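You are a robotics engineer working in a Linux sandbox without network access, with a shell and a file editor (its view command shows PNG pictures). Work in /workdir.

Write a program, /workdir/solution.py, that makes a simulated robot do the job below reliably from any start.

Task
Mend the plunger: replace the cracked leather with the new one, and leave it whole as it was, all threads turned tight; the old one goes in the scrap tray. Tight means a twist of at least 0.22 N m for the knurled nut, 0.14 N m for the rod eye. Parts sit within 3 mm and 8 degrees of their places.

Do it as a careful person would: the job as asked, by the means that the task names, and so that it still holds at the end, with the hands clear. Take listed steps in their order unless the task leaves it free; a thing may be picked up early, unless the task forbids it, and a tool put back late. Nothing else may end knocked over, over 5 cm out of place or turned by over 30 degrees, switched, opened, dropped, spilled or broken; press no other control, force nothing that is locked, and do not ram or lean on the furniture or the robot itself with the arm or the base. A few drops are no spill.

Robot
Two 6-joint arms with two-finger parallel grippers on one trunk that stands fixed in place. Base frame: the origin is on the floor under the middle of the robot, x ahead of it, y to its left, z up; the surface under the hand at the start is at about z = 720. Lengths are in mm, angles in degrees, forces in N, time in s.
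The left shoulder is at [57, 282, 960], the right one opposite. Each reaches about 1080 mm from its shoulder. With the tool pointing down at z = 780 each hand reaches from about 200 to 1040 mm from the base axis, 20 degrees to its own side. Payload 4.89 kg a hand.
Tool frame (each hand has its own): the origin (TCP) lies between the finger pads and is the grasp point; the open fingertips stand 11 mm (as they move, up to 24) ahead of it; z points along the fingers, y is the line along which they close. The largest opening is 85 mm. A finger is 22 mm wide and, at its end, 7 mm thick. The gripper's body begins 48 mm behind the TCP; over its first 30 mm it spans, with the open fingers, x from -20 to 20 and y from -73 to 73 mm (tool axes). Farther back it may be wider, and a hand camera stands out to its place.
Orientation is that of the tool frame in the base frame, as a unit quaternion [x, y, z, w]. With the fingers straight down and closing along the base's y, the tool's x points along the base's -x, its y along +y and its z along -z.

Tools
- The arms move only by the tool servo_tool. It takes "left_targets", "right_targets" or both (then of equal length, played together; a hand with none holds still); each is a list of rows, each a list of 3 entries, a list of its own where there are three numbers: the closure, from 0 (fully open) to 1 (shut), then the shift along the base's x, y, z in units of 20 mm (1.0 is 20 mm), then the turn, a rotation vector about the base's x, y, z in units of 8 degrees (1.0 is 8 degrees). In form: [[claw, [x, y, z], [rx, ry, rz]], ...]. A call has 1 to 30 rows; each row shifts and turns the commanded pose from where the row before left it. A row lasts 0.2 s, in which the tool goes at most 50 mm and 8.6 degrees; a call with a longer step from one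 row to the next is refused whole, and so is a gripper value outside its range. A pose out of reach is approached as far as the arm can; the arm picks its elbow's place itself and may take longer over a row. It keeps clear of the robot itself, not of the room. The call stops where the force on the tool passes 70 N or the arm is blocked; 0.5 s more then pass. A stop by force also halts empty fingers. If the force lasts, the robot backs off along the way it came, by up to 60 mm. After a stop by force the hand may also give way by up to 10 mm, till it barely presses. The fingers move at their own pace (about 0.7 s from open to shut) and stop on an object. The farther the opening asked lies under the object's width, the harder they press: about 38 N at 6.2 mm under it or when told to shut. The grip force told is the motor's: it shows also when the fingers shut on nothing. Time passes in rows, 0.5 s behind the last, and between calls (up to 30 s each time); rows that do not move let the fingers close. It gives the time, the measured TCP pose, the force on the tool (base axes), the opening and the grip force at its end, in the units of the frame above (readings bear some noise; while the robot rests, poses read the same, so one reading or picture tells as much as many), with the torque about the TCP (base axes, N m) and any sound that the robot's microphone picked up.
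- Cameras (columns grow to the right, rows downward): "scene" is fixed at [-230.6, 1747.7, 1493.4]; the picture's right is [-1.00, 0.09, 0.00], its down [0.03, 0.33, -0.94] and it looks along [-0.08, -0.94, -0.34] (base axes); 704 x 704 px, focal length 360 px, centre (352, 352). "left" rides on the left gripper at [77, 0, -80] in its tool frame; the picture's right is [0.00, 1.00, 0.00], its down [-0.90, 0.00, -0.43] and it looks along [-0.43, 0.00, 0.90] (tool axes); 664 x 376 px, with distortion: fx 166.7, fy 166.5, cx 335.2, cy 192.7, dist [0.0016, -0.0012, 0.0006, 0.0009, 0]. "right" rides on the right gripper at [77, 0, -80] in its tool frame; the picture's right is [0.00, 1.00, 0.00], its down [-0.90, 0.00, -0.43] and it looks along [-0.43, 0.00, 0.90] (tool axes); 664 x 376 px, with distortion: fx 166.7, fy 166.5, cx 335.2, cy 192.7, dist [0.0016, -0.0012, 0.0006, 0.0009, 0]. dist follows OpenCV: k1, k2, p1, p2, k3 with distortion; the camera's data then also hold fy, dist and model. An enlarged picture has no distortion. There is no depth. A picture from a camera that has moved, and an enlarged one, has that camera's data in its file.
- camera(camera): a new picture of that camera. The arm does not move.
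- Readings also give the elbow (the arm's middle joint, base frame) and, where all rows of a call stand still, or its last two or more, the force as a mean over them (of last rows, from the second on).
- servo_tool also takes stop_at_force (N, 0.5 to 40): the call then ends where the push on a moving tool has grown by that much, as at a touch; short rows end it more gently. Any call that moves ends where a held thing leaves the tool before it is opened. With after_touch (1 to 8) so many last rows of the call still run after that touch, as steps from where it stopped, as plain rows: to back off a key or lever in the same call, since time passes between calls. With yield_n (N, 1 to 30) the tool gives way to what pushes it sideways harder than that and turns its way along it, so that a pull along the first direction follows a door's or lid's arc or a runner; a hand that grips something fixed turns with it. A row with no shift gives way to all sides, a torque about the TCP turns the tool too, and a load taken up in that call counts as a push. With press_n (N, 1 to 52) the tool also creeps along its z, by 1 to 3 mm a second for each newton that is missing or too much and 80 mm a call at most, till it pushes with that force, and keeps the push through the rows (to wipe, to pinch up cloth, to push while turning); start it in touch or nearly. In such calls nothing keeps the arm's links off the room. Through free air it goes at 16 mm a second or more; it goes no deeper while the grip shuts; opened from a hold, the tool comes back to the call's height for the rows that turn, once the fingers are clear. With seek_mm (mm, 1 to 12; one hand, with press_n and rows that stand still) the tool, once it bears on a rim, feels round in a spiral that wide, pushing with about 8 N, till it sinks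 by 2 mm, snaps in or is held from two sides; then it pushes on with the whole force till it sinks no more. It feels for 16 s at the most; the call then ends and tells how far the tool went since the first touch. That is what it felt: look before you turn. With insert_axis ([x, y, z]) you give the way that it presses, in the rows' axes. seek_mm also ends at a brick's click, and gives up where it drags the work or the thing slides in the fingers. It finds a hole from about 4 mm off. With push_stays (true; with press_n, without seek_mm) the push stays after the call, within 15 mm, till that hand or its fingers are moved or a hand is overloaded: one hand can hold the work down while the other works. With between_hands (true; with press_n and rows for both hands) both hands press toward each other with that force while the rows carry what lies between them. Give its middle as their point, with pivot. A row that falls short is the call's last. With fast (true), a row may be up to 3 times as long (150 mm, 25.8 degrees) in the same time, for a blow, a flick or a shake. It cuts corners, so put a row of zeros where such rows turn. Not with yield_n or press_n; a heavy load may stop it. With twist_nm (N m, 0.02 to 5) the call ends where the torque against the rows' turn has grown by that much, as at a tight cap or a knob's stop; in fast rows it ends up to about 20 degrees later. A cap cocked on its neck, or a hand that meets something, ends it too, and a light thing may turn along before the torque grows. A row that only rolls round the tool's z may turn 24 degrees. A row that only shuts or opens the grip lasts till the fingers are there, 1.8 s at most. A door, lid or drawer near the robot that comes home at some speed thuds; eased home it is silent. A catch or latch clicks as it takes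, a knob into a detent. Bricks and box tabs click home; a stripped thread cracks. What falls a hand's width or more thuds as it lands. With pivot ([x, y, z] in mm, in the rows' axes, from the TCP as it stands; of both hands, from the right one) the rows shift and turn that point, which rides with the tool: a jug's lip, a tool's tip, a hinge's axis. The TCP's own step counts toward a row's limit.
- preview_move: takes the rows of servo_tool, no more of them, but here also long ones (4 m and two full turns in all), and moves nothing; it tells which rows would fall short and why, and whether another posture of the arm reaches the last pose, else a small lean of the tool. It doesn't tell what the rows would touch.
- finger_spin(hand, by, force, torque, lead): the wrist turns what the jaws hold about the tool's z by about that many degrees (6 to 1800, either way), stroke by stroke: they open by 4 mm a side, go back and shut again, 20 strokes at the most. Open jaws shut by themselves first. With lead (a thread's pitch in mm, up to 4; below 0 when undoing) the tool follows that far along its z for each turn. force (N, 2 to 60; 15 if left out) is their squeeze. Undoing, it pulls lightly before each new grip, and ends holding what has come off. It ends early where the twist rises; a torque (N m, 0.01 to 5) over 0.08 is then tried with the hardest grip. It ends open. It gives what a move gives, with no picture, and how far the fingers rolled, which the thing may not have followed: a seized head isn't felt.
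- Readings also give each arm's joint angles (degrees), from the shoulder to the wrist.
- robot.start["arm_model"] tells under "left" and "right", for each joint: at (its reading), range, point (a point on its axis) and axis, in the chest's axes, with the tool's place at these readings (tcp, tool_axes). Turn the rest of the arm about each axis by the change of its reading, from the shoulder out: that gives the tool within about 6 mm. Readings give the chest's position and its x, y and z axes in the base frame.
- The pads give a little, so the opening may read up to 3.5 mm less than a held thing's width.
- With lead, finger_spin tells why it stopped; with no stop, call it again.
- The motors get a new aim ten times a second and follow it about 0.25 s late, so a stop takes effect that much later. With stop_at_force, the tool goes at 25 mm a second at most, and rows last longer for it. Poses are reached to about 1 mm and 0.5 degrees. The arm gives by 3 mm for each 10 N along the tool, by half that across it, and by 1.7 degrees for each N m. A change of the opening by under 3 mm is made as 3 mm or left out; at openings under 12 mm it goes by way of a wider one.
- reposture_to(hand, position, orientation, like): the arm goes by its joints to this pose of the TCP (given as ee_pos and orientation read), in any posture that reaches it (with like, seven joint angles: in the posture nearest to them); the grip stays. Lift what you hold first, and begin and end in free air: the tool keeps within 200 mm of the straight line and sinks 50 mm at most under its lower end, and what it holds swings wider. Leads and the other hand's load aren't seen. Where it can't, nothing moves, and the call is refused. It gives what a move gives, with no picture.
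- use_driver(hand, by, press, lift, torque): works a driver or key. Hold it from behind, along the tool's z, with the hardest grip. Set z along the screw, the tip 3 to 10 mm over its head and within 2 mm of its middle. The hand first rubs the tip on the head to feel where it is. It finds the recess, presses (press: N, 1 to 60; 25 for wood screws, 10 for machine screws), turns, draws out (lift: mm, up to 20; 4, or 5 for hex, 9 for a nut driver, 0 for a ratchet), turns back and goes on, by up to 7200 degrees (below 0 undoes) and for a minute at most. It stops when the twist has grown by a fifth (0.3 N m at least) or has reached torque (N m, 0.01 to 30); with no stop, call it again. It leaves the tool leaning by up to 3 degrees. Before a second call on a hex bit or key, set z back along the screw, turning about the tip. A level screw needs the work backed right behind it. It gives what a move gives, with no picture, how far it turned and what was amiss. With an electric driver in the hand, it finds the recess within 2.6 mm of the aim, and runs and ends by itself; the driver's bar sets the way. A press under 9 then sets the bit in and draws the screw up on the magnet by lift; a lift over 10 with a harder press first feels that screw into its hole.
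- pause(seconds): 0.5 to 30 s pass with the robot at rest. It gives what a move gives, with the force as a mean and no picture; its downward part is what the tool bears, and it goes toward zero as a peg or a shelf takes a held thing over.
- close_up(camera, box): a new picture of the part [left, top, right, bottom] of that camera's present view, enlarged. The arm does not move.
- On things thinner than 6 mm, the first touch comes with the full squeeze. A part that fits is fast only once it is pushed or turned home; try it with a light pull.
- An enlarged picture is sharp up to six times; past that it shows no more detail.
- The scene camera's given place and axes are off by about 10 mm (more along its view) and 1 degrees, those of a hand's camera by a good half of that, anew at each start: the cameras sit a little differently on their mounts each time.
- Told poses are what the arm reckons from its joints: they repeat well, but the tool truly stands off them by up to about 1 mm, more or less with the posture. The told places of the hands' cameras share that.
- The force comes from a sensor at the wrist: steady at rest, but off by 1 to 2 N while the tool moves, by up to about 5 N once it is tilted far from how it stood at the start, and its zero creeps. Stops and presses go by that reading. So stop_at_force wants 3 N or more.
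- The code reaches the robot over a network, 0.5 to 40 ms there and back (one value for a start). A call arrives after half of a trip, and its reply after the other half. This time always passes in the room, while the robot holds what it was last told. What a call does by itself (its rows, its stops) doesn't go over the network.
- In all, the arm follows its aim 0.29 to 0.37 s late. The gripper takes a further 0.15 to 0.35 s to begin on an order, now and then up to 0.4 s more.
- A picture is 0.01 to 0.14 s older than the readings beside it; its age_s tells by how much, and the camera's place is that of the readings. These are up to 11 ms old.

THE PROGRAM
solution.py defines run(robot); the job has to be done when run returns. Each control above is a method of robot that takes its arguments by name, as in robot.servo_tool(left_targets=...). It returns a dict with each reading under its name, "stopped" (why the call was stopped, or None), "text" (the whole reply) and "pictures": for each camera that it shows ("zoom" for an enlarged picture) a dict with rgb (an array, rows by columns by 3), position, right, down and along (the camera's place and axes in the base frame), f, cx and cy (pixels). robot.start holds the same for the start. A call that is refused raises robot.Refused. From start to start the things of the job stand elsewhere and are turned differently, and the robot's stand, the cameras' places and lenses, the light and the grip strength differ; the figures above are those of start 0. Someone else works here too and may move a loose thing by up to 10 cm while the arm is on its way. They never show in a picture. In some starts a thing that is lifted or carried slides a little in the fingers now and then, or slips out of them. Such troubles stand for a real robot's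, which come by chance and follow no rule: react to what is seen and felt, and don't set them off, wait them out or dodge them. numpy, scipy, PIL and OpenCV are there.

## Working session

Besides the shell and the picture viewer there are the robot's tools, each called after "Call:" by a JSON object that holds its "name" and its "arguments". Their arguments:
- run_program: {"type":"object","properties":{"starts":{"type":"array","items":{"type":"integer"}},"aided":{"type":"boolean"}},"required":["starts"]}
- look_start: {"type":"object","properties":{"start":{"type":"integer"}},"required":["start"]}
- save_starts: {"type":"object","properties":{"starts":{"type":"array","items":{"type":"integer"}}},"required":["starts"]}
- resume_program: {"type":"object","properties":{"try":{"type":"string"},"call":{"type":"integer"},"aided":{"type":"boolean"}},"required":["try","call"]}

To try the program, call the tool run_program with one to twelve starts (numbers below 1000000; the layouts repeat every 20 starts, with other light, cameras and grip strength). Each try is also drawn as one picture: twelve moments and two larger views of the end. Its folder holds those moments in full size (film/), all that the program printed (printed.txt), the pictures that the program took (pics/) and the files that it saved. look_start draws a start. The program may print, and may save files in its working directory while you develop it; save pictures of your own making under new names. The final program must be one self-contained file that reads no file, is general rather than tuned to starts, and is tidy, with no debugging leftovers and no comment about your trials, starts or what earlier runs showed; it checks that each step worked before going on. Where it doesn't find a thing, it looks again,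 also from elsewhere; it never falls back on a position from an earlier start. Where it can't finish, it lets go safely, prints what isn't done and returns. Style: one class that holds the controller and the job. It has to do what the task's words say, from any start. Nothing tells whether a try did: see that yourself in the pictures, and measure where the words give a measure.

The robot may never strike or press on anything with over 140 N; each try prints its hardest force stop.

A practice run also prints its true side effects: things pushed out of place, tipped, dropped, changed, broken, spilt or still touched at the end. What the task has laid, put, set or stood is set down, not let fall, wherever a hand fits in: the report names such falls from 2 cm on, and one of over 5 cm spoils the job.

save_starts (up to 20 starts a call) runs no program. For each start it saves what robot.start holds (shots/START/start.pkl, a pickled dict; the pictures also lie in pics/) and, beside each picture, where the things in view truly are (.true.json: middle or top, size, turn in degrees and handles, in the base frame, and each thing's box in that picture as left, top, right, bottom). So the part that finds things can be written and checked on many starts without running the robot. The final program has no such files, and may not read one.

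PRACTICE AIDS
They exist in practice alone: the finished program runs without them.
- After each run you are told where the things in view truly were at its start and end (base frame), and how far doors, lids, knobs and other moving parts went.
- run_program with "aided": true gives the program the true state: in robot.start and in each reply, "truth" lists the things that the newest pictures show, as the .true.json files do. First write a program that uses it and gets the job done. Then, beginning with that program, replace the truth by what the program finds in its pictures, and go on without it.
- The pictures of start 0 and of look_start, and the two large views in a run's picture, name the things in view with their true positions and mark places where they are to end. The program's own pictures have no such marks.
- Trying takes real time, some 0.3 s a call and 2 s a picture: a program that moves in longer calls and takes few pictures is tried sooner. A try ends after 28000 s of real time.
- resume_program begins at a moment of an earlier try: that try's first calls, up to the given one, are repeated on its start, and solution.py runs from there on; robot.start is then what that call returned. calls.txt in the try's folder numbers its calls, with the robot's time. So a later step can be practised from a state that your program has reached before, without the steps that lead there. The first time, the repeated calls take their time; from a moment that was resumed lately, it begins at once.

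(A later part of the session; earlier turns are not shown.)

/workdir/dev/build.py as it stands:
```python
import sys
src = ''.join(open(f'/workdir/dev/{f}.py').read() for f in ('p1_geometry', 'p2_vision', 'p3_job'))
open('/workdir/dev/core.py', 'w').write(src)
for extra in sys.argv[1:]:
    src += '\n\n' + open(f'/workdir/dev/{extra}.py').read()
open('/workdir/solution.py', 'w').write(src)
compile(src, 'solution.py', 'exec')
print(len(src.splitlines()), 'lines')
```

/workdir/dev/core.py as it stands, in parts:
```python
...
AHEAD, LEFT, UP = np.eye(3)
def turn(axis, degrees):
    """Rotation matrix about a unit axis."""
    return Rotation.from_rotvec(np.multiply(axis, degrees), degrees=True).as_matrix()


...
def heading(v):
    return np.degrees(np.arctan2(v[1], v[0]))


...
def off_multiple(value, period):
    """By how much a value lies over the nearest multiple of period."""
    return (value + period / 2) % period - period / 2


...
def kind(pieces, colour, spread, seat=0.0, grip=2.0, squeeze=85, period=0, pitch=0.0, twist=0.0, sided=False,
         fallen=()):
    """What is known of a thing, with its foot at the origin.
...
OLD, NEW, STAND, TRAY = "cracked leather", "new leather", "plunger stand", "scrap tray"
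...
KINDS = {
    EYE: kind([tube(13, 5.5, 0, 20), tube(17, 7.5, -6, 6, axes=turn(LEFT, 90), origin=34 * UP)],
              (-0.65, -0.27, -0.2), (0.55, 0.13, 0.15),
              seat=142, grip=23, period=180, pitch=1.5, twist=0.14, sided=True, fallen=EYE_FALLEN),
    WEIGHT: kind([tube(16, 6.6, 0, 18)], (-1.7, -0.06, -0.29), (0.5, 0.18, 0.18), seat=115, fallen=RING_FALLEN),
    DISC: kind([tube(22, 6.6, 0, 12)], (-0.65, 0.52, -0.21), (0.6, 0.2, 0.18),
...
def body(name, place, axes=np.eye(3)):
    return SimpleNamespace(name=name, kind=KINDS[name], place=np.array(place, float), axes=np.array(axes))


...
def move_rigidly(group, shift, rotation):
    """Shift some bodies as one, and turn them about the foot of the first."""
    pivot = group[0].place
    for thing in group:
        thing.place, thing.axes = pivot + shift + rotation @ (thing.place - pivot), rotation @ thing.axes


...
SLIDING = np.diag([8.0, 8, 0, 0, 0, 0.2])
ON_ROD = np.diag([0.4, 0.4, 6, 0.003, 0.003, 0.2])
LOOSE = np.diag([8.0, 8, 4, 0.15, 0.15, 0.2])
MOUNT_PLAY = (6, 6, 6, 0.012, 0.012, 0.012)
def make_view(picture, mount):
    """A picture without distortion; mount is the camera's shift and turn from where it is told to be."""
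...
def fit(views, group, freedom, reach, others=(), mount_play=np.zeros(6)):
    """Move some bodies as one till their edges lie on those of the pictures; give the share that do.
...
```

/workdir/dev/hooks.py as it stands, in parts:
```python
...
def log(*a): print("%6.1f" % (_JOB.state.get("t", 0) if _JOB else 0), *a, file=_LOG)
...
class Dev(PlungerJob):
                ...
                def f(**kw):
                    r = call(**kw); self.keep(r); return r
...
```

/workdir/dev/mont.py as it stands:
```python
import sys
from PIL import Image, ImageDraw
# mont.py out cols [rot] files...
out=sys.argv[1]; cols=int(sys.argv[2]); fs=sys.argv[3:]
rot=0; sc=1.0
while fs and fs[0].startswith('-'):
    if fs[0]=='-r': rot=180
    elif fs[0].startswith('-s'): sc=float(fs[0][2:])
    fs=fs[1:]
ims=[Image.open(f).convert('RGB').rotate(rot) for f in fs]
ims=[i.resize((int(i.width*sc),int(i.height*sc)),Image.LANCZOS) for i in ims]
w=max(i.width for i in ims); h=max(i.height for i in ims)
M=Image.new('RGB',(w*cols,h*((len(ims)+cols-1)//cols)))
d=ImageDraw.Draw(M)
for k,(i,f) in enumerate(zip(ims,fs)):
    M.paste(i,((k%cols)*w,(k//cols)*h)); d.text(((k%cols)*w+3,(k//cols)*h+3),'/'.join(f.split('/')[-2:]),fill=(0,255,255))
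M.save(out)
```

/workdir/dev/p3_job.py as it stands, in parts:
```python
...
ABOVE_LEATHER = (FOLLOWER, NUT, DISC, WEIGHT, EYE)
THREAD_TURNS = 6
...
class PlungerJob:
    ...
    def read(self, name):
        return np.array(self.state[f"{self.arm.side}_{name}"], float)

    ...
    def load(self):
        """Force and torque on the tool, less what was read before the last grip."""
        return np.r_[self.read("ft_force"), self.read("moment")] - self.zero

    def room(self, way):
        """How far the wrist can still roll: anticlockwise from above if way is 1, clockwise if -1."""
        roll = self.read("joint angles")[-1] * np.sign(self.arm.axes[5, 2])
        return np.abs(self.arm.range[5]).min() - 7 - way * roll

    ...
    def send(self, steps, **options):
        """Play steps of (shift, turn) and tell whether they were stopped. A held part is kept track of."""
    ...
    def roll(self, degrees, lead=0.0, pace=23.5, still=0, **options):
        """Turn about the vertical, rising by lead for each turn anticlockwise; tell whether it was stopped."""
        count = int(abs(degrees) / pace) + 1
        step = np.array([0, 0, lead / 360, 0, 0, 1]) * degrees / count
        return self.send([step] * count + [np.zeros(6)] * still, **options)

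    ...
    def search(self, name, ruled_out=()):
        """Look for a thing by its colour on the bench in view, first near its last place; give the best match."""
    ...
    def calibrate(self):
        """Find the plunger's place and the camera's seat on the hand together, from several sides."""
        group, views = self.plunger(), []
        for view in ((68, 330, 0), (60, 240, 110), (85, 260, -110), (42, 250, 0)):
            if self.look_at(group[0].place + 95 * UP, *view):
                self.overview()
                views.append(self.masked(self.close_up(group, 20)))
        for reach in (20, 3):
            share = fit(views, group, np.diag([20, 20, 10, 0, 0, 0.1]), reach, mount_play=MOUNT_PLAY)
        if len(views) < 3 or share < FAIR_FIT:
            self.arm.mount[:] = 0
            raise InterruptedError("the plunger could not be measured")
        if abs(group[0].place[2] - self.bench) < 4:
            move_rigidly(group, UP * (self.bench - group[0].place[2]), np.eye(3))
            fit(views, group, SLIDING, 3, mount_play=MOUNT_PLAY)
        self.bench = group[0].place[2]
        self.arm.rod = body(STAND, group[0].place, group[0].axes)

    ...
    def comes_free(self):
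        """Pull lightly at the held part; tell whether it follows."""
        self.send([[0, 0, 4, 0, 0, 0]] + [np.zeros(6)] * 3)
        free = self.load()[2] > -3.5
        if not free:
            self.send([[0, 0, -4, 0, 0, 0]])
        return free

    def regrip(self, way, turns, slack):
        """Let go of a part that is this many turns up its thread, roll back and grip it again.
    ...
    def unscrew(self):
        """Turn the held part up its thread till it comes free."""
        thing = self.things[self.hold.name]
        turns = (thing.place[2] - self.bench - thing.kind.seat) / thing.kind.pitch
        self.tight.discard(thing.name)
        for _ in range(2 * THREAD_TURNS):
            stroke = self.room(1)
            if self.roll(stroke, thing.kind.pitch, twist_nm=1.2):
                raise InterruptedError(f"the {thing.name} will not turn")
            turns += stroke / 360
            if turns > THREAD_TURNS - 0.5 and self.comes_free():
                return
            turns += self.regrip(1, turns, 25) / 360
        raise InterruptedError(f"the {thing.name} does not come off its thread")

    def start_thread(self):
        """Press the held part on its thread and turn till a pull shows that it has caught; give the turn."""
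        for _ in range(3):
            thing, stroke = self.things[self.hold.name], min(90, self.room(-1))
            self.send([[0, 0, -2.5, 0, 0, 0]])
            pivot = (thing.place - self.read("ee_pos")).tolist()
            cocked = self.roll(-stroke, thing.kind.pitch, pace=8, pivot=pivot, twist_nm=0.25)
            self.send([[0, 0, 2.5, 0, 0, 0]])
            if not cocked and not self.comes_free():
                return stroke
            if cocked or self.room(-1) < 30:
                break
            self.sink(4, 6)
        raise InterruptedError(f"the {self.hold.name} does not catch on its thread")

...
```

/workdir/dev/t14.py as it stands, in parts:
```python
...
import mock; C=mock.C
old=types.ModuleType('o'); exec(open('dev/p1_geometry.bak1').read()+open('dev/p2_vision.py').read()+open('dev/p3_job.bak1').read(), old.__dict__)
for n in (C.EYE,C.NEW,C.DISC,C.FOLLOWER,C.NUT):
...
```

```bash
cd /workdir && sed -n 1,28p runs/024_start203/log.txt | cut -c1-210; ls runs/024_start203 | head -40; grep -h 'fit calibrate' runs/024_*/log.txt | cut -c1-170
```

```text
   1.8     travel>glide l 4 [-92.8, 127.1, -11.1, 0.0, 0.0, 0.0] -> [429.7, 330.2, 1149.9, -0.0, -0.1] F [0.2, -0.2, 0.6] M [0.05, 0.04, 0.01] op 85.3 0.0 
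   1.8   guess plunger stand #1 n 18 score [0.57, 0.54, 0.5] colour 0.87 at [760.3, 55.7, 720.0] OK cpu 2.3
   1.8   guess plunger stand #2 n 18 score [0.48, 0.44, 0.42] colour 0.35 at [269.7, -137.9, 720.0] OK cpu 1.8
   1.8   guess plunger stand #3 n 18 score [0.49, 0.46, 0.45] colour 0.29 at [269.9, -57.7, 720.0] OK cpu 1.5
   1.8   guess plunger stand #4 n 18 score [0.39, 0.33, 0.32] colour 0.49 at [652.6, -306.2, 720.0] REJECTED cpu 2.4
  12.1     travel>glide r 7 [170.1, 219.1, -121.6, -0.1, 3.1, 0.0] -> [706.1, 56.4, 1035.5, 0.0, 3.0] F [-0.2, -0.2, 0.0] M [0.02, -0.04, -0.01] op 85.3 0.2 
  15.8     travel>glide r 14 [66.8, -36.6, -86.9, 5.7, -3.9, 110.0] -> [773.8, 19.6, 949.0, 109.9, -4.8] F [0.2, -0.1, -0.4] M [0.02, 0.03, 0.0] op 85.3 0.0 
  22.3     travel>glide r 28 [-20.0, 17.0, 23.0, 0.1, 12.0, -219.9] -> [754.3, 36.5, 971.5, -109.7, 19.8] F [0.5, -1.5, -1.3] M [0.26, 0.05, 0.02] op 85.3 0.0 
  26.1     travel>glide r 15 [-78.9, 19.6, -34.6, -30.0, -21.1, 109.7] -> [674.5, 55.6, 936.4, -0.0, -22.8] F [0.3, -2.1, -2.4] M [0.28, -0.08, 0.1] op 85.3 0.0 
  26.1   fit calibrate plunger stand 0.62 moved [-9.4, 13.8, 1.3] at [750.9, 69.5, 721.3] [3.9662, 0.309, -5.9232, -0.0042, -0.0012, 0.002]
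  26.1   fit calibrate plunger stand 0.61 moved [0.0, 0.0, 0.4] at [750.9, 69.5, 721.6] [4.1159, 0.8969, -6.2232, -0.0027, -0.0017, 0.0054]
  26.1   fit calibrate plunger stand 0.62 moved [0.1, 0.0, 0.0] at [751.1, 69.5, 720.0] [3.5351, -1.4271, -5.3642, -0.0088, 0.0002, 0.0016]
  31.3     travel>glide r 4 [-19.0, 14.3, 105.9, 0.1, 25.8, 0.0] -> [655.9, 70.1, 1042.8, -0.0, 2.7] F [0.0, 0.3, 0.2] M [-0.06, 0.01, -0.02] op 85.3 0.0 
  31.3   guess scrap tray #17 n 18 score [0.73, 0.55, 0.48] colour 0.89 at [656.5, -305.4, 720.0] OK cpu 1.3
  31.3   guess new leather #18 n 34 score [0.74, 0.57, 0.57] colour 0.68 at [715.1, 278.2, 730.0] OK cpu 2.7
  37.5     travel>glide r 6 [29.8, 184.1, -169.2, 2.5, -7.2, 40.0] -> [685.3, 254.6, 873.0, 40.0, -4.7] F [-0.1, -0.7, -0.6] M [0.14, -0.01, 0.01] op 85.3 0.0 
  37.5   guess new leather #19 n 36 score [0.63, 0.63, 0.57] colour 0.60 at [713.0, 278.0, 730.0] OK cpu 5.3
  44.8     travel>glide r 6 [-19.1, -184.6, 63.9, 6.1, -17.0, -40.0] -> [666.6, 69.7, 937.4, -0.1, -23.2] F [-0.1, -1.6, -2.7] M [0.2, -0.14, 0.07] op 85.3 0.1 
  44.8   guess plunger stand #20 n 1 score [0.57] colour 0.98 at [761.6, 60.6, 720.0] OK cpu 0.1
  44.8   guess plunger stand #21 n 18 score [0.53, 0.49, 0.45] colour 0.99 at [751.6, 65.3, 720.0] OK cpu 2.2
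  44.8   guess plunger stand #22 n 18 score [0.28, 0.28, 0.28] colour 0.50 at [577.4, 229.3, 720.0] REJECTED cpu 1.9
  44.8   guess plunger stand #23 n 18 score [0.22, 0.22, 0.21] colour 0.53 at [582.4, 375.8, 720.0] REJECTED cpu 1.8
  44.8   guess plunger stand #24 n 18 score [0.4, 0.38, 0.37] colour 0.46 at [653.3, -288.1, 720.0] REJECTED cpu 2.5
  44.8   guess rod eye #25 n 12 score [0.82, 0.82, 0.81] colour 0.63 at [750.9, 69.4, 862.0] OK cpu 0.7
  44.8 PLAN rod eye bench ('right', [-0.03, -89.95, 0.0, 0.0]) cpu 0.1
  57.4     travel>glide r 12 [84.5, -0.2, 20.6, 14.7, 14.8, -89.8] -> [750.7, 69.6, 957.9, -89.8, -0.2] F [-0.3, -0.1, -0.2] M [0.0, -0.06, 0.0] op 25.9 0.2 
  57.4   guess plunger stand #26 n 1 score [0.5] colour 0.83 at [760.8, 79.1, 720.0] OK cpu 0.1
  57.4   guess plunger stand #27 n 18 score [0.69, 0.51, 0.5] colour 0.83 at [752.9, 74.9, 720.0] OK cpu 2.2
calls.txt
film
film.png
log.txt
ov_001_guess_stand.jpg
ov_002_guess_stand.jpg
ov_003_guess_stand.jpg
ov_004_guess_stand.jpg
ov_005_calibrate_stand.jpg
ov_006_calibrate_stand.jpg
ov_007_calibrate_stand.jpg
ov_008_calibrate_stand.jpg
ov_009_calibrate_stand.jpg
ov_010_calibrate_stand.jpg
ov_011_calibrate_stand.jpg
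ov_012_calibrate_stand.jpg
ov_013_calibrate_stand.jpg
ov_014_calibrate_stand.jpg
ov_015_calibrate_stand.jpg
ov_016_calibrate_stand.jpg
ov_017_guess_tray.jpg
ov_018_guess_leather.jpg
ov_019_guess_leather.jpg
ov_020_guess_stand.jpg
ov_021_guess_stand.jpg
ov_022_guess_stand.jpg
ov_023_guess_stand.jpg
ov_024_guess_stand.jpg
ov_025_guess_eye.jpg
ov_026_guess_stand.jpg
ov_027_guess_stand.jpg
ov_028_calibrate_stand.jpg
ov_029_calibrate_stand.jpg
ov_030_calibrate_stand.jpg
ov_031_calibrate_stand.jpg
ov_032_calibrate_stand.jpg
ov_033_calibrate_stand.jpg
ov_034_calibrate_stand.jpg
ov_035_calibrate_stand.jpg
ov_036_calibrate_stand.jpg
  22.6   fit calibrate plunger stand 0.79 moved [6.4, 4.0, -1.5] at [698.8, -68.4, 718.5] [-7.994, -1.29, 5.5285, -0.008, 0.0201, -0.005]
  22.6   fit calibrate plunger stand 0.79 moved [0.0, 0.0, -0.1] at [698.8, -68.3, 718.4] [-8.2026, -1.4309, 5.6288, -0.0084, 0.0211, -0.006]
  22.6   fit calibrate plunger stand 0.77 moved [-0.2, -0.0, 0.0] at [698.6, -68.4, 720.0] [-7.8403, 0.0944, 4.56, -0.0052, 0.0198, -0.006]
  21.0   fit calibrate plunger stand 0.78 moved [-8.4, -3.4, 0.4] at [650.2, -120.0, 720.4] [0.9931, -6.4566, -3.5823, 0.0077, -0.0033, -0.0017]
  21.0   fit calibrate plunger stand 0.78 moved [0.0, 0.0, -0.1] at [650.2, -120.0, 720.3] [0.9579, -6.5099, -3.4777, 0.0076, -0.0031, -0.0023]
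  21.0   fit calibrate plunger stand 0.78 moved [0.0, 0.0, 0.0] at [650.2, -120.0, 720.0] [0.8361, -6.7075, -3.225, 0.0072, -0.0026, -0.003]
  26.1   fit calibrate plunger stand 0.62 moved [-9.4, 13.8, 1.3] at [750.9, 69.5, 721.3] [3.9662, 0.309, -5.9232, -0.0042, -0.0012, 0.002]
  26.1   fit calibrate plunger stand 0.61 moved [0.0, 0.0, 0.4] at [750.9, 69.5, 721.6] [4.1159, 0.8969, -6.2232, -0.0027, -0.0017, 0.0054]
  26.1   fit calibrate plunger stand 0.62 moved [0.1, 0.0, 0.0] at [751.1, 69.5, 720.0] [3.5351, -1.4271, -5.3642, -0.0088, 0.0002, 0.0016]
  88.7   fit calibrate plunger stand 0.74 moved [-2.3, -5.5, 1.0] at [750.6, 69.3, 721.0] [3.3333, 0.8747, -6.4995, -0.0022, 0.0008, 0.005]
  88.7   fit calibrate plunger stand 0.74 moved [-0.0, -0.0, 0.0] at [750.6, 69.3, 721.0] [3.3775, 0.8551, -6.4276, -0.0023, 0.0006, 0.0054]
  88.7   fit calibrate plunger stand 0.74 moved [0.1, 0.1, 0.0] at [750.8, 69.4, 720.0] [3.0756, -0.1785, -6.001, -0.0047, 0.0018, 0.0048]
  27.3   fit calibrate plunger stand 0.78 moved [1.1, 2.2, -0.2] at [699.6, -18.8, 719.8] [1.2849, -4.8184, -6.1632, -0.0044, 0.0031, 0.0016]
  27.3   fit calibrate plunger stand 0.78 moved [0.0, 0.0, -0.0] at [699.6, -18.8, 719.8] [1.2398, -4.9059, -6.1206, -0.0048, 0.0032, 0.0014]
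  27.3   fit calibrate plunger stand 0.78 moved [-0.0, -0.0, 0.0] at [699.6, -18.8, 720.0] [1.3224, -4.6569, -6.3465, -0.0043, 0.0029, 0.0017]
  20.8   fit calibrate plunger stand 0.75 moved [-5.1, -6.6, -0.3] at [700.6, -119.1, 719.7] [1.2051, -9.0863, -3.5588, -0.0063, -0.0079, 0.0011]
  20.8   fit calibrate plunger stand 0.75 moved [0.0, 0.0, -0.0] at [700.6, -119.1, 719.7] [1.2189, -9.1841, -3.194, -0.0067, -0.008, 0.0004]
  20.8   fit calibrate plunger stand 0.75 moved [-0.0, -0.0, 0.0] at [700.6, -119.1, 720.0] [1.3252, -8.8904, -3.4132, -0.0061, -0.0084, 0.0007]
  26.4   fit calibrate plunger stand 0.76 moved [1.8, 0.1, 0.0] at [648.9, 29.9, 720.0] [-0.1289, -5.0589, 1.7361, -0.0106, -0.0006, 0.0028]
  26.4   fit calibrate plunger stand 0.76 moved [0.0, 0.0, -0.2] at [649.0, 29.9, 719.8] [-0.1967, -5.5154, 1.9445, -0.012, -0.0003, 0.0029]
  26.4   fit calibrate plunger stand 0.76 moved [-0.0, 0.0, 0.0] at [648.9, 29.9, 720.0] [-0.2073, -5.2824, 1.8807, -0.0115, -0.0003, 0.0025]
  28.5   fit calibrate plunger stand 0.78 moved [6.4, 1.2, 0.2] at [700.6, -69.1, 720.2] [0.0727, 3.9845, -2.1629, -0.003, -0.0027, -0.0094]
  28.5   fit calibrate plunger stand 0.78 moved [-0.0, 0.0, 0.0] at [700.6, -69.1, 720.3] [0.0706, 4.0289, -2.1554, -0.0029, -0.0027, -0.0101]
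  28.5   fit calibrate plunger stand 0.78 moved [0.0, 0.0, 0.0] at [700.6, -69.0, 720.0] [-0.0432, 3.8696, -1.9645, -0.003, -0.0023, -0.0104]
  20.0   fit calibrate plunger stand 0.76 moved [-0.2, 2.4, -0.1] at [649.5, -120.2, 719.9] [1.4472, -3.3097, -3.3078, -0.0012, -0.0006, -0.0031]
  20.0   fit calibrate plunger stand 0.76 moved [-0.0, -0.0, -0.0] at [649.5, -120.2, 719.9] [1.4039, -3.4375, -3.1834, -0.0017, -0.0006, -0.0042]
  20.0   fit calibrate plunger stand 0.76 moved [-0.0, -0.0, 0.0] at [649.5, -120.2, 720.0] [1.4356, -3.3834, -3.2447, -0.0017, -0.0007, -0.0042]
  20.0   fit calibrate plunger stand 0.77 moved [13.3, 12.1, 0.0] at [651.5, -70.1, 720.0] [2.6379, 0.2097, -5.3196, -0.0113, 0.006, 0.0031]
  20.0   fit calibrate plunger stand 0.77 moved [0.0, 0.0, 0.0] at [651.5, -70.1, 720.0] [2.557, 0.137, -5.5059, -0.0116, 0.0064, 0.0031]
  20.0   fit calibrate plunger stand 0.77 moved [0.0, 0.0, 0.0] at [651.5, -70.1, 720.0] [2.5658, 0.1475, -5.4212, -0.0114, 0.0064, 0.0031]
  25.1   fit calibrate plunger stand 0.78 moved [7.3, 1.0, 0.3] at [749.9, 69.0, 720.3] [-1.1496, 1.9507, 4.7167, -0.0102, -0.0029, 0.0018]
  25.1   fit calibrate plunger stand 0.78 moved [0.0, -0.0, -0.0] at [750.0, 69.0, 720.3] [-1.1231, 1.9199, 4.7296, -0.0103, -0.003, 0.0023]
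  25.1   fit calibrate plunger stand 0.78 moved [0.0, -0.0, 0.0] at [750.0, 69.0, 720.0] [-1.1852, 1.5848, 4.9003, -0.011, -0.0027, 0.0022]
  25.7   fit calibrate plunger stand 0.76 moved [-0.6, 2.2, -0.8] at [649.2, -19.6, 719.2] [-3.3246, -6.1192, 1.5775, -0.0051, 0.0065, 0.0028]
  25.7   fit calibrate plunger stand 0.76 moved [0.0, -0.0, 0.0] at [649.2, -19.6, 719.2] [-3.2707, -6.2185, 1.5659, -0.0057, 0.0063, 0.0032]
  25.7   fit calibrate plunger stand 0.75 moved [-0.1, -0.0, 0.0] at [649.1, -19.6, 720.0] [-3.0243, -5.5029, 1.0832, -0.0044, 0.0053, 0.0037]
  29.7   fit calibrate plunger stand 0.75 moved [-0.5, 1.5, -0.0] at [651.3, -120.0, 720.0] [-2.9238, 3.7678, 2.4238, 0.007, 0.0076, -0.0119]
  29.7   fit calibrate plunger stand 0.75 moved [-0.0, 0.0, 0.0] at [651.3, -120.0, 720.0] [-2.9828, 3.8674, 2.4584, 0.0074, 0.0078, -0.0125]
  29.7   fit calibrate plunger stand 0.75 moved [0.0, 0.0, 0.0] at [651.3, -120.0, 720.0] [-2.9706, 3.8423, 2.4865, 0.0072, 0.0078, -0.0123]
```

```bash
cd /workdir && d=runs/024_start203; python3 dev/mont.py /tmp/m.png 3 -s0.7 $d/ov_001* $d/ov_013* $d/ov_014* $d/ov_015* $d/ov_016* $d/ov_020* $d/ov_026* $d/ov_027* $d/ov_036*
```

```text
(no output)
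```

View /tmp/m.png

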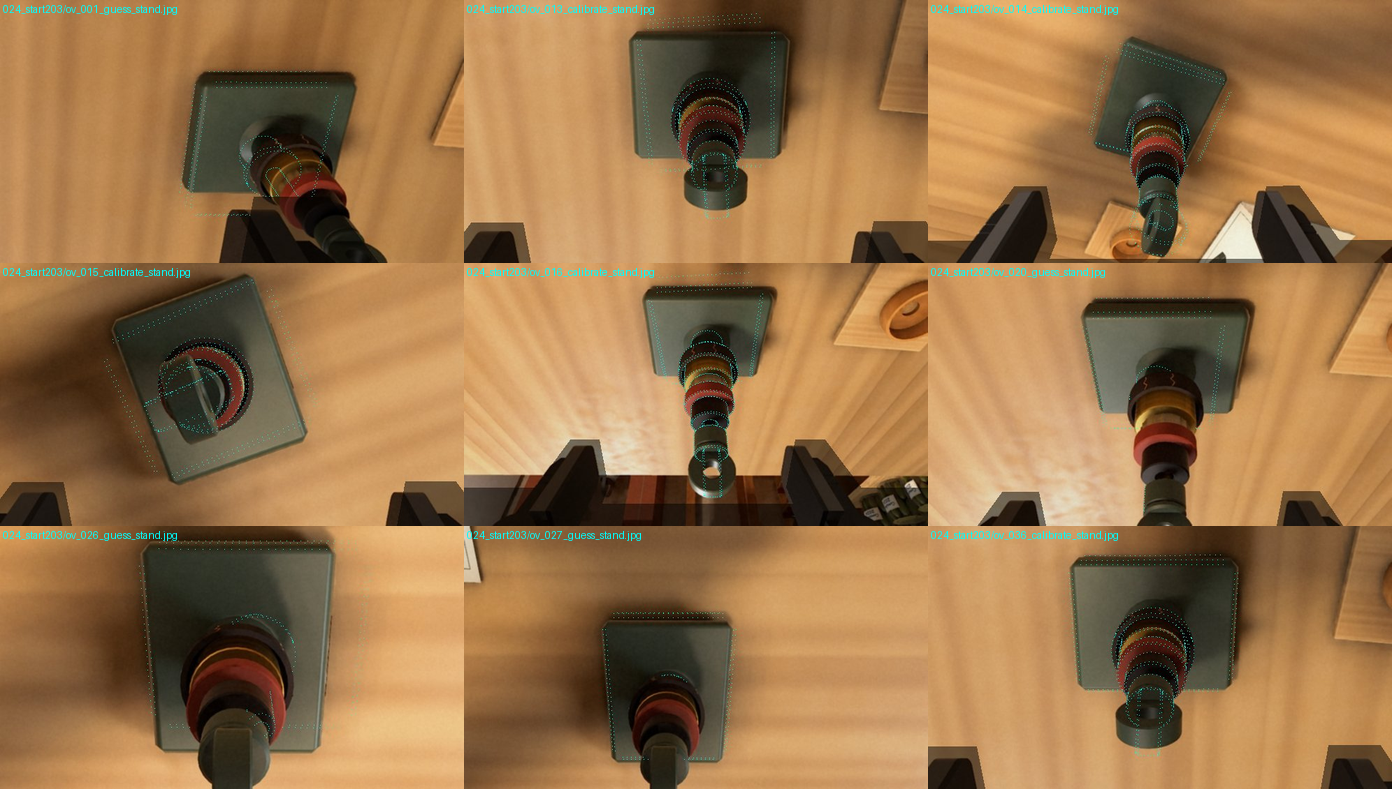

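```bash
cd /workdir && sed -n 176,190p runs/024_start214/log.txt | cut -c1-220; echo; sed -n 167,176p runs/024_start205/log.txt | cut -c1-220; echo; sed -n 184,192p runs/024_start219/log.txt | cut -c1-220; ls runs/024_start203/pics | head -30; cat runs/024_start203/pics/$(ls runs/024_start203/pics | grep json | sed -n 3p)
```

```text
 332.5     take>sink r 16 [0.0, 0.0, -64.9, 0.0, 0.0, 0.0] -> [749.7, 68.9, 846.8, -128.8, 0.1] F [0.1, -0.9, 1.1] M [0.13, 0.02, 0.02] op 49.2 0.1 
 334.0     grip>open_to r 1 [0.0, 0.0, 0.0, 0.0, 0.0, 0.0] -> [749.4, 69.1, 846.8, -128.8, 0.1] F [-3.0, 1.8, -0.1] M [-0.02, 0.02, -0.01] op 34.4 39.5 
 338.2     unscrew>roll r 14 [0.0, 0.0, 1.8, 0.0, 0.0, 323.1] -> [750.2, 70.2, 847.5, 193.4, 0.1] F [0.6, 2.6, -0.7] M [0.07, -0.01, -0.55] op 34.0 39.0 H at [750.5, 70.3, 822.3] yaw None 
 339.7     unscrew>comes_free r 4 [0.0, 0.0, 4.0, 0.0, 0.0, 0.0] -> [750.4, 68.9, 851.2, 194.3, -0.0] F [0.1, -0.1, -1.9] M [0.02, 0.0, -0.02] op 34.0 39.5 H at [750.6, 68.9, 826.0] yaw None 
 342.7     lift>rise r 12 [0.0, 0.0, 58.0, 0.0, 0.0, 0.0] -> [750.7, 69.0, 909.0, 194.1, 0.1] F [0.5, 0.0, -2.1] M [-0.0, 0.06, -0.04] op 34.0 39.7 H at [751.0, 69.0, 883.8] yaw None 
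 345.3     travel>glide r 1 [0.0, 0.0, 22.2, 0.1, 0.0, 0.0] -> [749.9, 68.7, 930.8, 194.1, -0.0] F [0.4, 0.0, -2.4] M [0.01, 0.07, -0.02] op 34.0 39.4 H at [750.1, 68.7, 905.6] yaw None 
 347.3     travel>glide r 6 [-40.2, -159.7, 0.4, 0.1, -0.0, -29.1] -> [709.8, -90.6, 931.9, 164.9, 0.0] F [0.2, 0.2, -1.8] M [-0.03, 0.03, -0.02] op 34.0 40.4 H at [710.0, -90.7, 906.7] yaw None 
 348.9     travel>glide r 5 [-0.1, -0.4, -120.7, 0.1, -0.1, 0.1] -> [709.7, -91.5, 811.5, 165.1, 0.2] F [0.1, 0.3, -1.3] M [-0.04, -0.03, -0.02] op 34.0 39.8 H at [710.0, -91.6, 786.3] yaw None 
 349.8     put>glide r 1 [0.0, 0.5, -4.3, 0.0, 0.2, -0.1] -> [709.5, -90.2, 807.2, 165.1, 0.2] F [0.2, 0.2, -1.1] M [-0.03, 0.01, -0.01] op 34.0 39.7 H at [709.8, -90.3, 782.0] yaw None 
 350.6     glide>glide r 1 [0.2, -0.8, 0.0, 0.0, 0.2, -0.1] -> [709.8, -91.5, 807.1, 165.1, -0.2] F [-0.1, -0.1, -1.7] M [0.02, -0.03, -0.01] op 34.0 40.0 H at [709.9, -91.6, 781.9] yaw None 
 354.6     lower>sink r 24 [0.0, 0.0, -73.8, 0.0, 0.0, 0.0] -> [710.3, -91.4, 746.6, 165.1, -0.1] F [0.1, 0.0, -0.0] M [-0.0, -0.05, -0.01] op 34.0 39.2 H at [710.5, -91.5, 721.4] yaw None stopped in row 17 (right hand):
 355.9     release>open_to r 1 [0.0, 0.0, 0.0, 0.0, 0.0, 0.0] -> [710.3, -91.4, 746.6, 165.1, -0.1] F [-0.1, 0.2, -0.1] M [-0.02, -0.04, -0.01] op 48.8 0.1 
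 358.9     release>rise r 12 [0.0, 0.0, 59.4, 0.0, 0.0, 0.0] -> [710.0, -91.3, 805.6, 165.1, -0.1] F [0.0, 0.0, -1.3] M [-0.01, -0.02, -0.02] op 48.8 0.0 
 358.9 RELEASED knurled nut at [710.5, -91.5, 721.4]
 358.9   guess knurled nut #45 n 1 score [0.83] colour 0.68 at [709.3, -91.7, 720.0] OK cpu 0.0

 313.0     take>sink r 16 [0.0, 0.0, -65.3, 0.0, 0.0, 0.0] -> [700.9, -119.5, 845.4, -128.7, 0.1] F [0.1, 0.0, 0.4] M [0.02, 0.02, 0.01] op 49.0 0.1 
 315.1     grip>open_to r 1 [0.0, 0.0, 0.0, 0.0, 0.0, 0.0] -> [700.6, -119.0, 845.5, -128.7, 0.1] F [-1.3, 1.4, 0.5] M [0.03, 0.03, 0.01] op 33.8 37.1 
 319.4     unscrew>roll r 14 [0.0, 0.0, 1.7, 0.0, 0.0, 310.9] -> [700.6, -119.5, 846.7, 181.3, 0.1] F [-1.5, 0.0, 0.5] M [0.03, -0.07, -0.43] op 33.1 36.4 H at [700.5, -119.6, 822.3] yaw None 
 320.8     unscrew>comes_free r 4 [0.0, 0.0, 4.0, 0.0, 0.0, 0.0] -> [701.0, -119.3, 851.1, 181.9, 0.2] F [0.1, 0.4, -0.9] M [-0.07, 0.02, -0.02] op 33.1 36.5 H at [700.9, -119.4, 826.7] yaw None 
 323.9     lift>rise r 12 [0.0, 0.0, 57.4, 0.0, 0.0, 0.0] -> [700.5, -119.7, 908.7, 181.9, 0.2] F [0.4, -0.1, -1.3] M [0.01, 0.05, -0.02] op 33.1 36.7 H at [700.4, -119.8, 884.3] yaw None 
 327.0     travel>glide r 1 [0.0, 0.0, 21.7, 0.3, 0.0, -0.0] -> [700.5, -119.5, 930.2, 182.1, 0.0] F [0.3, 0.1, -1.3] M [-0.03, 0.04, -0.04] op 33.1 36.8 H at [700.3, -119.4, 905.8] yaw None 
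 329.5     travel>glide r 9 [-239.8, 20.4, 0.2, -0.3, -0.1, -2.1] -> [461.9, -98.5, 930.4, 180.1, 0.3] F [0.1, -0.4, -0.1] M [0.03, 0.01, -0.03] op 33.1 36.8 H at [461.9, -98.6, 906.0] yaw None 
 331.1     travel>glide r 5 [-1.2, -0.6, -120.0, 0.2, 0.2, -0.1] -> [460.5, -99.1, 810.4, 179.7, 0.1] F [0.3, 0.3, -0.6] M [-0.07, 0.05, -0.01] op 33.1 37.2 H at [460.4, -99.0, 786.0] yaw None 
 332.0     put>glide r 1 [0.2, -0.0, -4.0, -0.2, 0.0, 0.3] -> [460.3, -99.1, 806.2, 180.2, 0.1] F [-0.2, 0.4, -0.3] M [-0.08, -0.04, 0.0] op 33.1 36.7 H at [460.2, -99.0, 781.8] yaw None 
 335.9     lower>sink r 24 [0.0, 0.0, -73.7, 0.0, 0.0, 0.0] -> [460.5, -98.8, 745.9, 180.1, 0.1] F [0.0, 0.3, 0.3] M [-0.07, 0.0, 0.0] op 33.1 37.0 H at [460.4, -98.7, 721.5] yaw None stopped in row 17 (right hand): the 

 343.1     take>sink r 16 [0.0, 0.0, -64.7, 0.0, 0.0, 0.0] -> [652.0, -120.3, 846.5, -129.0, -0.2] F [-0.3, -0.5, 0.7] M [0.06, -0.04, 0.01] op 49.1 0.2 
 344.9     grip>open_to r 1 [0.0, 0.0, 0.0, 0.0, 0.0, 0.0] -> [651.1, -119.8, 846.5, -129.0, -0.0] F [0.6, 3.0, 0.0] M [0.01, 0.04, 0.0] op 34.4 31.5 
 348.4     unscrew>roll r 14 [0.0, 0.0, 1.7, 0.0, 0.0, 312.1] -> [651.7, -120.4, 847.5, 183.1, -0.3] F [0.3, 0.9, -0.9] M [-0.02, 0.11, -0.12] op 34.0 30.9 H at [651.5, -120.5, 822.4] yaw None 
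 349.8     unscrew>comes_free r 4 [0.0, 0.0, 4.0, 0.0, 0.0, 0.0] -> [651.5, -120.2, 851.5, 183.1, -0.3] F [0.3, 0.8, -1.2] M [-0.11, 0.04, -0.01] op 34.0 31.0 H at [651.3, -120.3, 826.4] yaw None 
 352.9     lift>rise r 12 [0.0, 0.0, 57.8, 0.0, 0.0, 0.0] -> [651.2, -120.4, 910.0, 183.1, -0.3] F [0.3, 0.1, -2.0] M [-0.02, 0.05, -0.01] op 34.0 30.0 H at [651.0, -120.5, 884.9] yaw None 
 355.8     travel>glide r 1 [0.0, 0.0, 21.3, -0.0, -0.0, 0.0] -> [650.9, -120.4, 930.5, 183.1, -0.3] F [0.3, 0.6, -1.8] M [-0.07, 0.05, 0.01] op 34.0 30.3 H at [650.7, -120.5, 905.4] yaw None 
 358.5     travel>glide r 9 [-239.6, 20.4, 0.8, -0.0, -0.3, -3.1] -> [412.1, -99.7, 931.6, 180.0, 0.2] F [0.4, 0.5, -1.4] M [-0.06, 0.07, 0.0] op 34.0 30.6 H at [412.2, -99.7, 906.5] yaw None 
 360.1     travel>glide r 5 [-0.8, -0.3, -120.3, -0.2, 0.2, -0.0] -> [410.6, -100.1, 811.3, 179.8, 0.1] F [-0.1, 0.1, -1.0] M [-0.02, -0.01, 0.0] op 34.0 30.0 H at [410.6, -100.1, 786.2] yaw None 
 360.9     put>glide r 1 [0.7, 0.1, -4.0, -0.1, 0.1, 0.2] -> [411.8, -100.2, 807.1, 180.3, -0.0] F [0.2, -0.5, -1.5] M [0.07, 0.03, 0.0] op 34.0 30.9 H at [411.8, -100.5, 782.0] yaw None 
000_left.json
000_left.png
000_right.json
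000_right.png
000_scene.json
000_scene.png
002_right.json
002_right.png
003_zoom.json
003_zoom.png
004_zoom.json
004_zoom.png
005_zoom.json
005_zoom.png
007_zoom.json
007_zoom.png
010_right.json
010_right.png
011_zoom.json
011_zoom.png
013_right.json
013_right.png
014_zoom.json
014_zoom.png
017_right.json
017_right.png
018_zoom.json
018_zoom.png
020_right.json
020_right.png
{"position": [1975.3, -1116.5, 2199.0], "right": [0.9682, 0.2502, 0.0], "down": [0.2035, -0.7876, -0.5816], "along": [-0.1455, 0.5631, -0.8135], "f": 392.4, "cx": 352.0, "cy": 352.0, "age_s": 0.109}
```

```bash
cd /workdir && cp dev/p3_job.py dev/p3_job.py.bak4 && python3 - <<'EOF'
p='dev/p3_job.py'; s=open(p).read()
def rep(a,b):
    global s
    assert s.count(a)==1,(s.count(a),a)
    s=s.replace(a,b)
rep('''        for reach in (20, 3):
            share = fit(views, group, np.diag([20, 20, 10, 0, 0, 0.1]), reach, mount_play=MOUNT_PLAY)
''','''        share = fit(views, group, UPRIGHT, 20, mount_play=MOUNT_PLAY)
        crosswise = [body(thing.name, thing.place, turn(UP, 90) @ thing.axes) for thing in group]
        if fit(views, crosswise, SLIDING, 3) > share:
            move_rigidly(group, np.zeros(3), turn(UP, 90))
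        share = fit(views, group, UPRIGHT, 3, mount_play=MOUNT_PLAY)
''')
rep('''        for _ in range(2 * THREAD_TURNS):
            stroke = self.room(1)
            if self.roll(stroke, thing.kind.pitch, twist_nm=1.2):
                raise InterruptedError(f"the {thing.name} will not turn")
            turns += stroke / 360
            if turns > THREAD_TURNS - 0.5 and self.comes_free():
                return
            turns += self.regrip(1, turns, 25) / 360
''','''        for _ in range(2 * THREAD_TURNS):
            if turns > THREAD_TURNS - 0.5 and self.comes_free():
                return
            if self.room(1) < 20:
                turns += self.regrip(1, turns, 25) / 360
            stroke = self.room(1)
            if self.roll(stroke, thing.kind.pitch, twist_nm=1.2):
                raise InterruptedError(f"the {thing.name} will not turn")
            turns += stroke / 360
''')
rep('''            self.send([[0, 0, -2.5, 0, 0, 0]])
            pivot =''','''            for depth in (2.5, 1, 1, 1):
                self.send([[0, 0, -depth, 0, 0, 0]])
                if self.load()[2] > 3:
                    break
            pivot =''')
open(p,'w').write(s)
p='dev/p2_vision.py'; s=open(p).read()
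rep('ON_ROD = np.diag','UPRIGHT = np.diag([20.0, 20, 10, 0, 0, 0.1])\nON_ROD = np.diag')
open(p,'w').write(s)
EOF
python3 dev/build.py; cat > dev/t19.py <<'EOF'
"""Crosswise test of the first calibration, on the pictures of earlier runs."""
import sys,glob,json,re,numpy as np
sys.path.insert(0,'/workdir/dev')
from core import *
from PIL import Image
for d in sorted(glob.glob('runs/%s*'%sys.argv[1])):
    calls=[l.split() for l in open(d+'/calls.txt')]
    ks=[int(c[0]) for a,b,c in zip(calls,calls[1:],calls[2:]) if (a[-1],b[-1],c[-1])==('servo_tool','camera','close_up') and int(a[0])>1][:4]
    S=np.array(eval(re.search(r'fit calibrate.* at (\[[^]]*\])',open(d+'/log.txt').read())[1])); S[2]=720
    out=[]
    for yaw in (0,90):
        mount=np.zeros(6); views=[]
        for k in ks:
            j=json.load(open(f'{d}/pics/{k:03d}_zoom.json')); j['rgb']=np.array(Image.open(f'{d}/pics/{k:03d}_zoom.png').convert('RGB')); views.append(make_view(j,mount))
        group=[body(n,S+[9,-13,KINDS[n].seat],turn(UP,yaw+1)) for n in (STAND,OLD,*ABOVE_LEATHER)]
        share=fit(views,group,UPRIGHT,20,mount_play=MOUNT_PLAY)
        cross=[body(t.name,t.place,turn(UP,90)@t.axes) for t in group]
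        c=fit(views,cross,SLIDING,3)
        if c>share: move_rigidly(group,np.zeros(3),turn(UP,90))
        s2=fit(views,group,UPRIGHT,3,mount_play=MOUNT_PLAY)
        out.append('%.2f %.2f -> %.2f yaw %.1f %s'%(share,c,s2,off_multiple(heading(group[0].axes[:,0]),180),(group[0].place-S).round(1)))
    print(d[5:],ks,' | '.join(out))
EOF
python3 dev/t19.py 024; python3 dev/mock.py 2
```

```text
1362 lines
The knurled nut has taken a twist of 0.65 N m.
The rod eye has taken a twist of 0.58 N m.
The plunger is mended, and the old leather lies in the scrap tray.
START 2 ok t 660 calls 325 pics 106 ring -2 real 64Traceback (most recent call last):
  File "/workdir/dev/t19.py", line 14, in <module>
    j=json.load(open(f'{d}/pics/{k:03d}_zoom.json')); j['rgb']=np.array(Image.open(f'{d}/pics/{k:03d}_zoom.png').convert('RGB')); views.append(make_view(j,mount))
                ~~~~^^^^^^^^^^^^^^^^^^^^^^^^^^^^^^^
FileNotFoundError: [Errno 2] No such file or directory: 'runs/024_start201/pics/006_zoom.json'
```

```bash
cd /workdir && ls runs/024_start201/pics | grep json | head -20 | tr '\n' ' '; echo; head -22 runs/024_start203/calls.txt | tr '\n' ';'; ls runs/024_start201/pics | wc -l
```

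```text
000_left.json 000_right.json 000_scene.json 002_right.json 003_zoom.json 006_right.json 007_zoom.json 009_right.json 010_zoom.json 013_right.json 014_zoom.json 016_right.json 017_zoom.json 020_right.json 021_zoom.json 022_right.json 023_zoom.json 026_right.json 027_zoom.json 030_zoom.json 
1 1.8 s servo_tool;2 1.8 s camera;3 1.9 s close_up;4 4.2 s close_up;5 6.0 s close_up;6 7.5 s close_up;7 12.1 s servo_tool;8 12.1 s camera;9 12.2 s close_up;10 15.8 s servo_tool;11 15.8 s camera;12 15.9 s close_up;13 22.3 s servo_tool;14 22.3 s camera;15 22.3 s close_up;16 26.1 s servo_tool;17 26.1 s camera;18 26.1 s close_up;19 31.3 s servo_tool;20 31.3 s camera;21 31.4 s close_up;22 32.8 s camera;182
```

```bash
cd /workdir && python3 - <<'EOF'
s=open('dev/t19.py').read()
a=s.index("    calls="); b=s.index("    S=np")
s=s[:a]+"    fs=sorted(f.split('/')[-1] for f in glob.glob(d+'/pics/*.json'))\n    ks=[int(b[:3]) for a,b in zip(fs,fs[1:]) if 'right' in a and 'zoom' in b][1:5]\n"+s[b:]
open('dev/t19.py','w').write(s)
EOF
python3 dev/t19.py 024
```

```text
024_start201 [7, 10, 14, 17] 0.79 0.60 -> 0.79 yaw 0.1 [-0.   0.1 -1.6] | 0.50 0.59 -> 0.79 yaw 0.7 [-0.1  0.  -1.4]
024_start202 [7, 10, 14, 17] 0.69 0.57 -> 0.78 yaw -0.1 [0.  0.  0.3] | 0.56 0.63 -> 0.70 yaw 0.7 [ 1.3 -0.9  1.2]
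024_start203 [11, 14, 18, 21] 0.79 0.62 -> 0.79 yaw -0.1 [-0. -0.  1.] | 0.61 0.76 -> 0.79 yaw 0.0 [ 0. -0.  1.]
024_start204 [11, 14, 18, 21] 0.79 0.59 -> 0.79 yaw -0.0 [ 0.   0.  -0.2] | 0.57 0.75 -> 0.78 yaw 1.0 [-0.   0.  -0.2]
024_start205 [7, 10, 14, 17] 0.64 0.54 -> 0.75 yaw 0.8 [-0.  -0.  -0.3] | 0.54 0.63 -> 0.67 yaw 2.0 [ 1.1 -0.7  2.2]
024_start206 [11, 14, 18, 21] 0.76 0.57 -> 0.76 yaw -0.2 [ 0.1  0.  -0.2] | 0.45 0.52 -> 0.58 yaw -0.8 [ 2.2 -1.6  5.8]
024_start208 [11, 14, 18, 21] 0.78 0.58 -> 0.78 yaw -0.0 [-0.   0.   0.3] | 0.58 0.76 -> 0.78 yaw 0.8 [-0.   0.1  0.3]
024_start209 [7, 10, 14, 17] 0.76 0.58 -> 0.76 yaw -0.1 [ 0.   0.  -0.2] | 0.57 0.71 -> 0.76 yaw 0.4 [ 0.   0.  -0.1]
024_start211 [7, 10, 14, 17] 0.77 0.60 -> 0.77 yaw -0.3 [-0.  -0.   0.1] | 0.61 0.77 -> 0.77 yaw 0.4 [ 0.   0.1 -0.2]
024_start214 [11, 14, 18, 21] 0.77 0.59 -> 0.78 yaw -0.0 [ 0.  -0.   0.3] | 0.57 0.74 -> 0.78 yaw 0.2 [ 0.  -0.   0.3]
024_start217 [11, 14, 18, 21] 0.76 0.57 -> 0.76 yaw 0.0 [ 0.  -0.  -0.8] | 0.47 0.55 -> 0.65 yaw 2.1 [ 1.4 -1.1  1.7]
024_start219 [11, 14, 18, 21] 0.75 0.54 -> 0.75 yaw 0.1 [-0.  0. -0.] | 0.50 0.65 -> 0.75 yaw 0.7 [ 0. -0.  0.]
```

```bash
cd /workdir && sed -i 's/        s2=fit(views,group,UPRIGHT,3,mount_play=MOUNT_PLAY)/        for reach in eval(sys.argv[2]): s2=fit(views,group,UPRIGHT,reach,mount_play=MOUNT_PLAY)/' dev/t19.py && (python3 dev/t19.py 024 "(10,3)" > /tmp/a.txt & python3 dev/t19.py 024 "(10,5,3)" > /tmp/b.txt; wait; cat /tmp/a.txt; echo; cat /tmp/b.txt)
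```

```text
024_start201 [7, 10, 14, 17] 0.79 0.60 -> 0.79 yaw 0.2 [-0.   0.1 -1.5] | 0.50 0.59 -> 0.79 yaw 0.3 [-0.   0.1 -1.6]
024_start202 [7, 10, 14, 17] 0.69 0.57 -> 0.78 yaw -0.1 [0.  0.  0.3] | 0.56 0.63 -> 0.77 yaw -0.0 [0.  0.  0.2]
024_start203 [11, 14, 18, 21] 0.79 0.62 -> 0.79 yaw -0.1 [0. 0. 1.] | 0.61 0.76 -> 0.80 yaw -0.2 [ 0. -0.  1.]
024_start204 [11, 14, 18, 21] 0.79 0.59 -> 0.79 yaw -0.0 [ 0.   0.  -0.3] | 0.57 0.75 -> 0.79 yaw 0.1 [ 0.   0.  -0.3]
024_start205 [7, 10, 14, 17] 0.64 0.54 -> 0.75 yaw 0.4 [ 0.  -0.  -0.3] | 0.54 0.63 -> 0.75 yaw 0.7 [-0.  -0.  -0.3]
024_start206 [11, 14, 18, 21] 0.76 0.57 -> 0.76 yaw -0.2 [ 0.1  0.  -0.1] | 0.45 0.52 -> 0.76 yaw -0.2 [ 0.   0.  -0.1]
024_start208 [11, 14, 18, 21] 0.78 0.58 -> 0.78 yaw 0.0 [-0.   0.   0.3] | 0.58 0.76 -> 0.78 yaw 0.0 [-0.   0.   0.4]
024_start209 [7, 10, 14, 17] 0.76 0.58 -> 0.76 yaw -0.1 [ 0.  -0.  -0.1] | 0.57 0.71 -> 0.76 yaw 0.0 [ 0.  -0.  -0.1]
024_start211 [7, 10, 14, 17] 0.77 0.60 -> 0.77 yaw -0.2 [-0. -0. -0.] | 0.61 0.77 -> 0.77 yaw -0.2 [-0. -0.  0.]
024_start214 [11, 14, 18, 21] 0.77 0.59 -> 0.78 yaw -0.0 [ 0.1 -0.   0.3] | 0.57 0.74 -> 0.78 yaw -0.0 [ 0.1 -0.   0.4]
024_start217 [11, 14, 18, 21] 0.76 0.57 -> 0.76 yaw -0.1 [ 0.   0.  -0.8] | 0.47 0.55 -> 0.76 yaw 0.1 [-0.  -0.  -0.8]
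024_start219 [11, 14, 18, 21] 0.75 0.54 -> 0.75 yaw 0.0 [-0.  0. -0.] | 0.50 0.65 -> 0.75 yaw 0.0 [-0.  0. -0.]

024_start201 [7, 10, 14, 17] 0.79 0.60 -> 0.79 yaw 0.2 [-0.   0.1 -1.5] | 0.50 0.59 -> 0.80 yaw 0.2 [-0.   0.1 -1.5]
024_start202 [7, 10, 14, 17] 0.69 0.57 -> 0.78 yaw -0.1 [0.  0.  0.2] | 0.56 0.63 -> 0.77 yaw -0.0 [0.  0.  0.2]
024_start203 [11, 14, 18, 21] 0.79 0.62 -> 0.79 yaw -0.1 [0. 0. 1.] | 0.61 0.76 -> 0.80 yaw -0.2 [ 0. -0.  1.]
024_start204 [11, 14, 18, 21] 0.79 0.59 -> 0.79 yaw -0.0 [ 0.   0.  -0.2] | 0.57 0.75 -> 0.78 yaw 0.1 [ 0.   0.  -0.3]
024_start205 [7, 10, 14, 17] 0.64 0.54 -> 0.75 yaw -0.5 [ 0.  -0.  -0.3] | 0.54 0.63 -> 0.75 yaw 0.5 [ 0.  -0.  -0.4]
024_start206 [11, 14, 18, 21] 0.76 0.57 -> 0.76 yaw -0.3 [ 0.   0.  -0.1] | 0.45 0.52 -> 0.76 yaw -0.2 [ 0.1  0.  -0.1]
024_start208 [11, 14, 18, 21] 0.78 0.58 -> 0.78 yaw -0.0 [-0.   0.   0.3] | 0.58 0.76 -> 0.78 yaw -0.0 [-0.   0.   0.3]
024_start209 [7, 10, 14, 17] 0.76 0.58 -> 0.76 yaw -0.1 [ 0.   0.  -0.2] | 0.57 0.71 -> 0.76 yaw -0.1 [ 0.   0.  -0.1]
024_start211 [7, 10, 14, 17] 0.77 0.60 -> 0.77 yaw -0.2 [-0. -0.  0.] | 0.61 0.77 -> 0.77 yaw -0.3 [-0. -0. -0.]
024_start214 [11, 14, 18, 21] 0.77 0.59 -> 0.77 yaw -0.0 [ 0.  -0.   0.4] | 0.57 0.74 -> 0.78 yaw -0.0 [ 0.1 -0.   0.3]
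024_start217 [11, 14, 18, 21] 0.76 0.57 -> 0.76 yaw -0.0 [-0.  -0.  -0.8] | 0.47 0.55 -> 0.76 yaw 0.0 [ 0.  -0.  -0.8]
024_start219 [11, 14, 18, 21] 0.75 0.54 -> 0.75 yaw 0.0 [-0.  0. -0.] | 0.50 0.65 -> 0.75 yaw 0.1 [-0.  0.  0.]
```

```bash
cd /workdir && python3 - <<'EOF'
p='dev/p3_job.py'; s=open(p).read()
a='''        share = fit(views, group, UPRIGHT, 3, mount_play=MOUNT_PLAY)
'''
b='''        for reach in (10, 3):
            share = fit(views, group, UPRIGHT, reach, mount_play=MOUNT_PLAY)
'''
assert s.count(a)==1
open(p,'w').write(s.replace(a,b))
EOF
python3 dev/build.py && python3 dev/mock.py 14 && grep -n -A22 'def calibrate' solution.py && tail -5 solution.py && md5sum solution.py
```

```text
1363 lines
The knurled nut has taken a twist of 0.67 N m.
The rod eye has taken a twist of 0.57 N m.
The plunger is mended, and the old leather lies in the scrap tray.
START 14 ok t 658 calls 323 pics 97 ring 178 real 54
929:    def calibrate(self):
930-        """Find the plunger's place and the camera's seat on the hand together, from several sides."""
931-        group, views = self.plunger(), []
932-        for view in ((68, 330, 0), (60, 240, 110), (85, 260, -110), (42, 250, 0)):
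933-            if self.look_at(group[0].place + 95 * UP, *view):
934-                self.overview()
935-                views.append(self.masked(self.close_up(group, 20)))
936-        share = fit(views, group, UPRIGHT, 20, mount_play=MOUNT_PLAY)
937-        crosswise = [body(thing.name, thing.place, turn(UP, 90) @ thing.axes) for thing in group]
938-        if fit(views, crosswise, SLIDING, 3) > share:
939-            move_rigidly(group, np.zeros(3), turn(UP, 90))
940-        for reach in (10, 3):
941-            share = fit(views, group, UPRIGHT, reach, mount_play=MOUNT_PLAY)
942-        if len(views) < 3 or share < FAIR_FIT:
943-            self.arm.mount[:] = 0
944-            raise InterruptedError("the plunger could not be measured")
945-        if abs(group[0].place[2] - self.bench) < 4:
946-            move_rigidly(group, UP * (self.bench - group[0].place[2]), np.eye(3))
947-            fit(views, group, SLIDING, 3, mount_play=MOUNT_PLAY)
948-        self.bench = group[0].place[2]
949-        self.arm.rod = body(STAND, group[0].place, group[0].axes)
950-
951-    def check_stand(self):
            print(f"The hand stays where it is: {trouble}.")


def run(robot):
    PlungerJob(robot).mend()
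b37d36bf710c20d01afed96e21417626  solution.py
```

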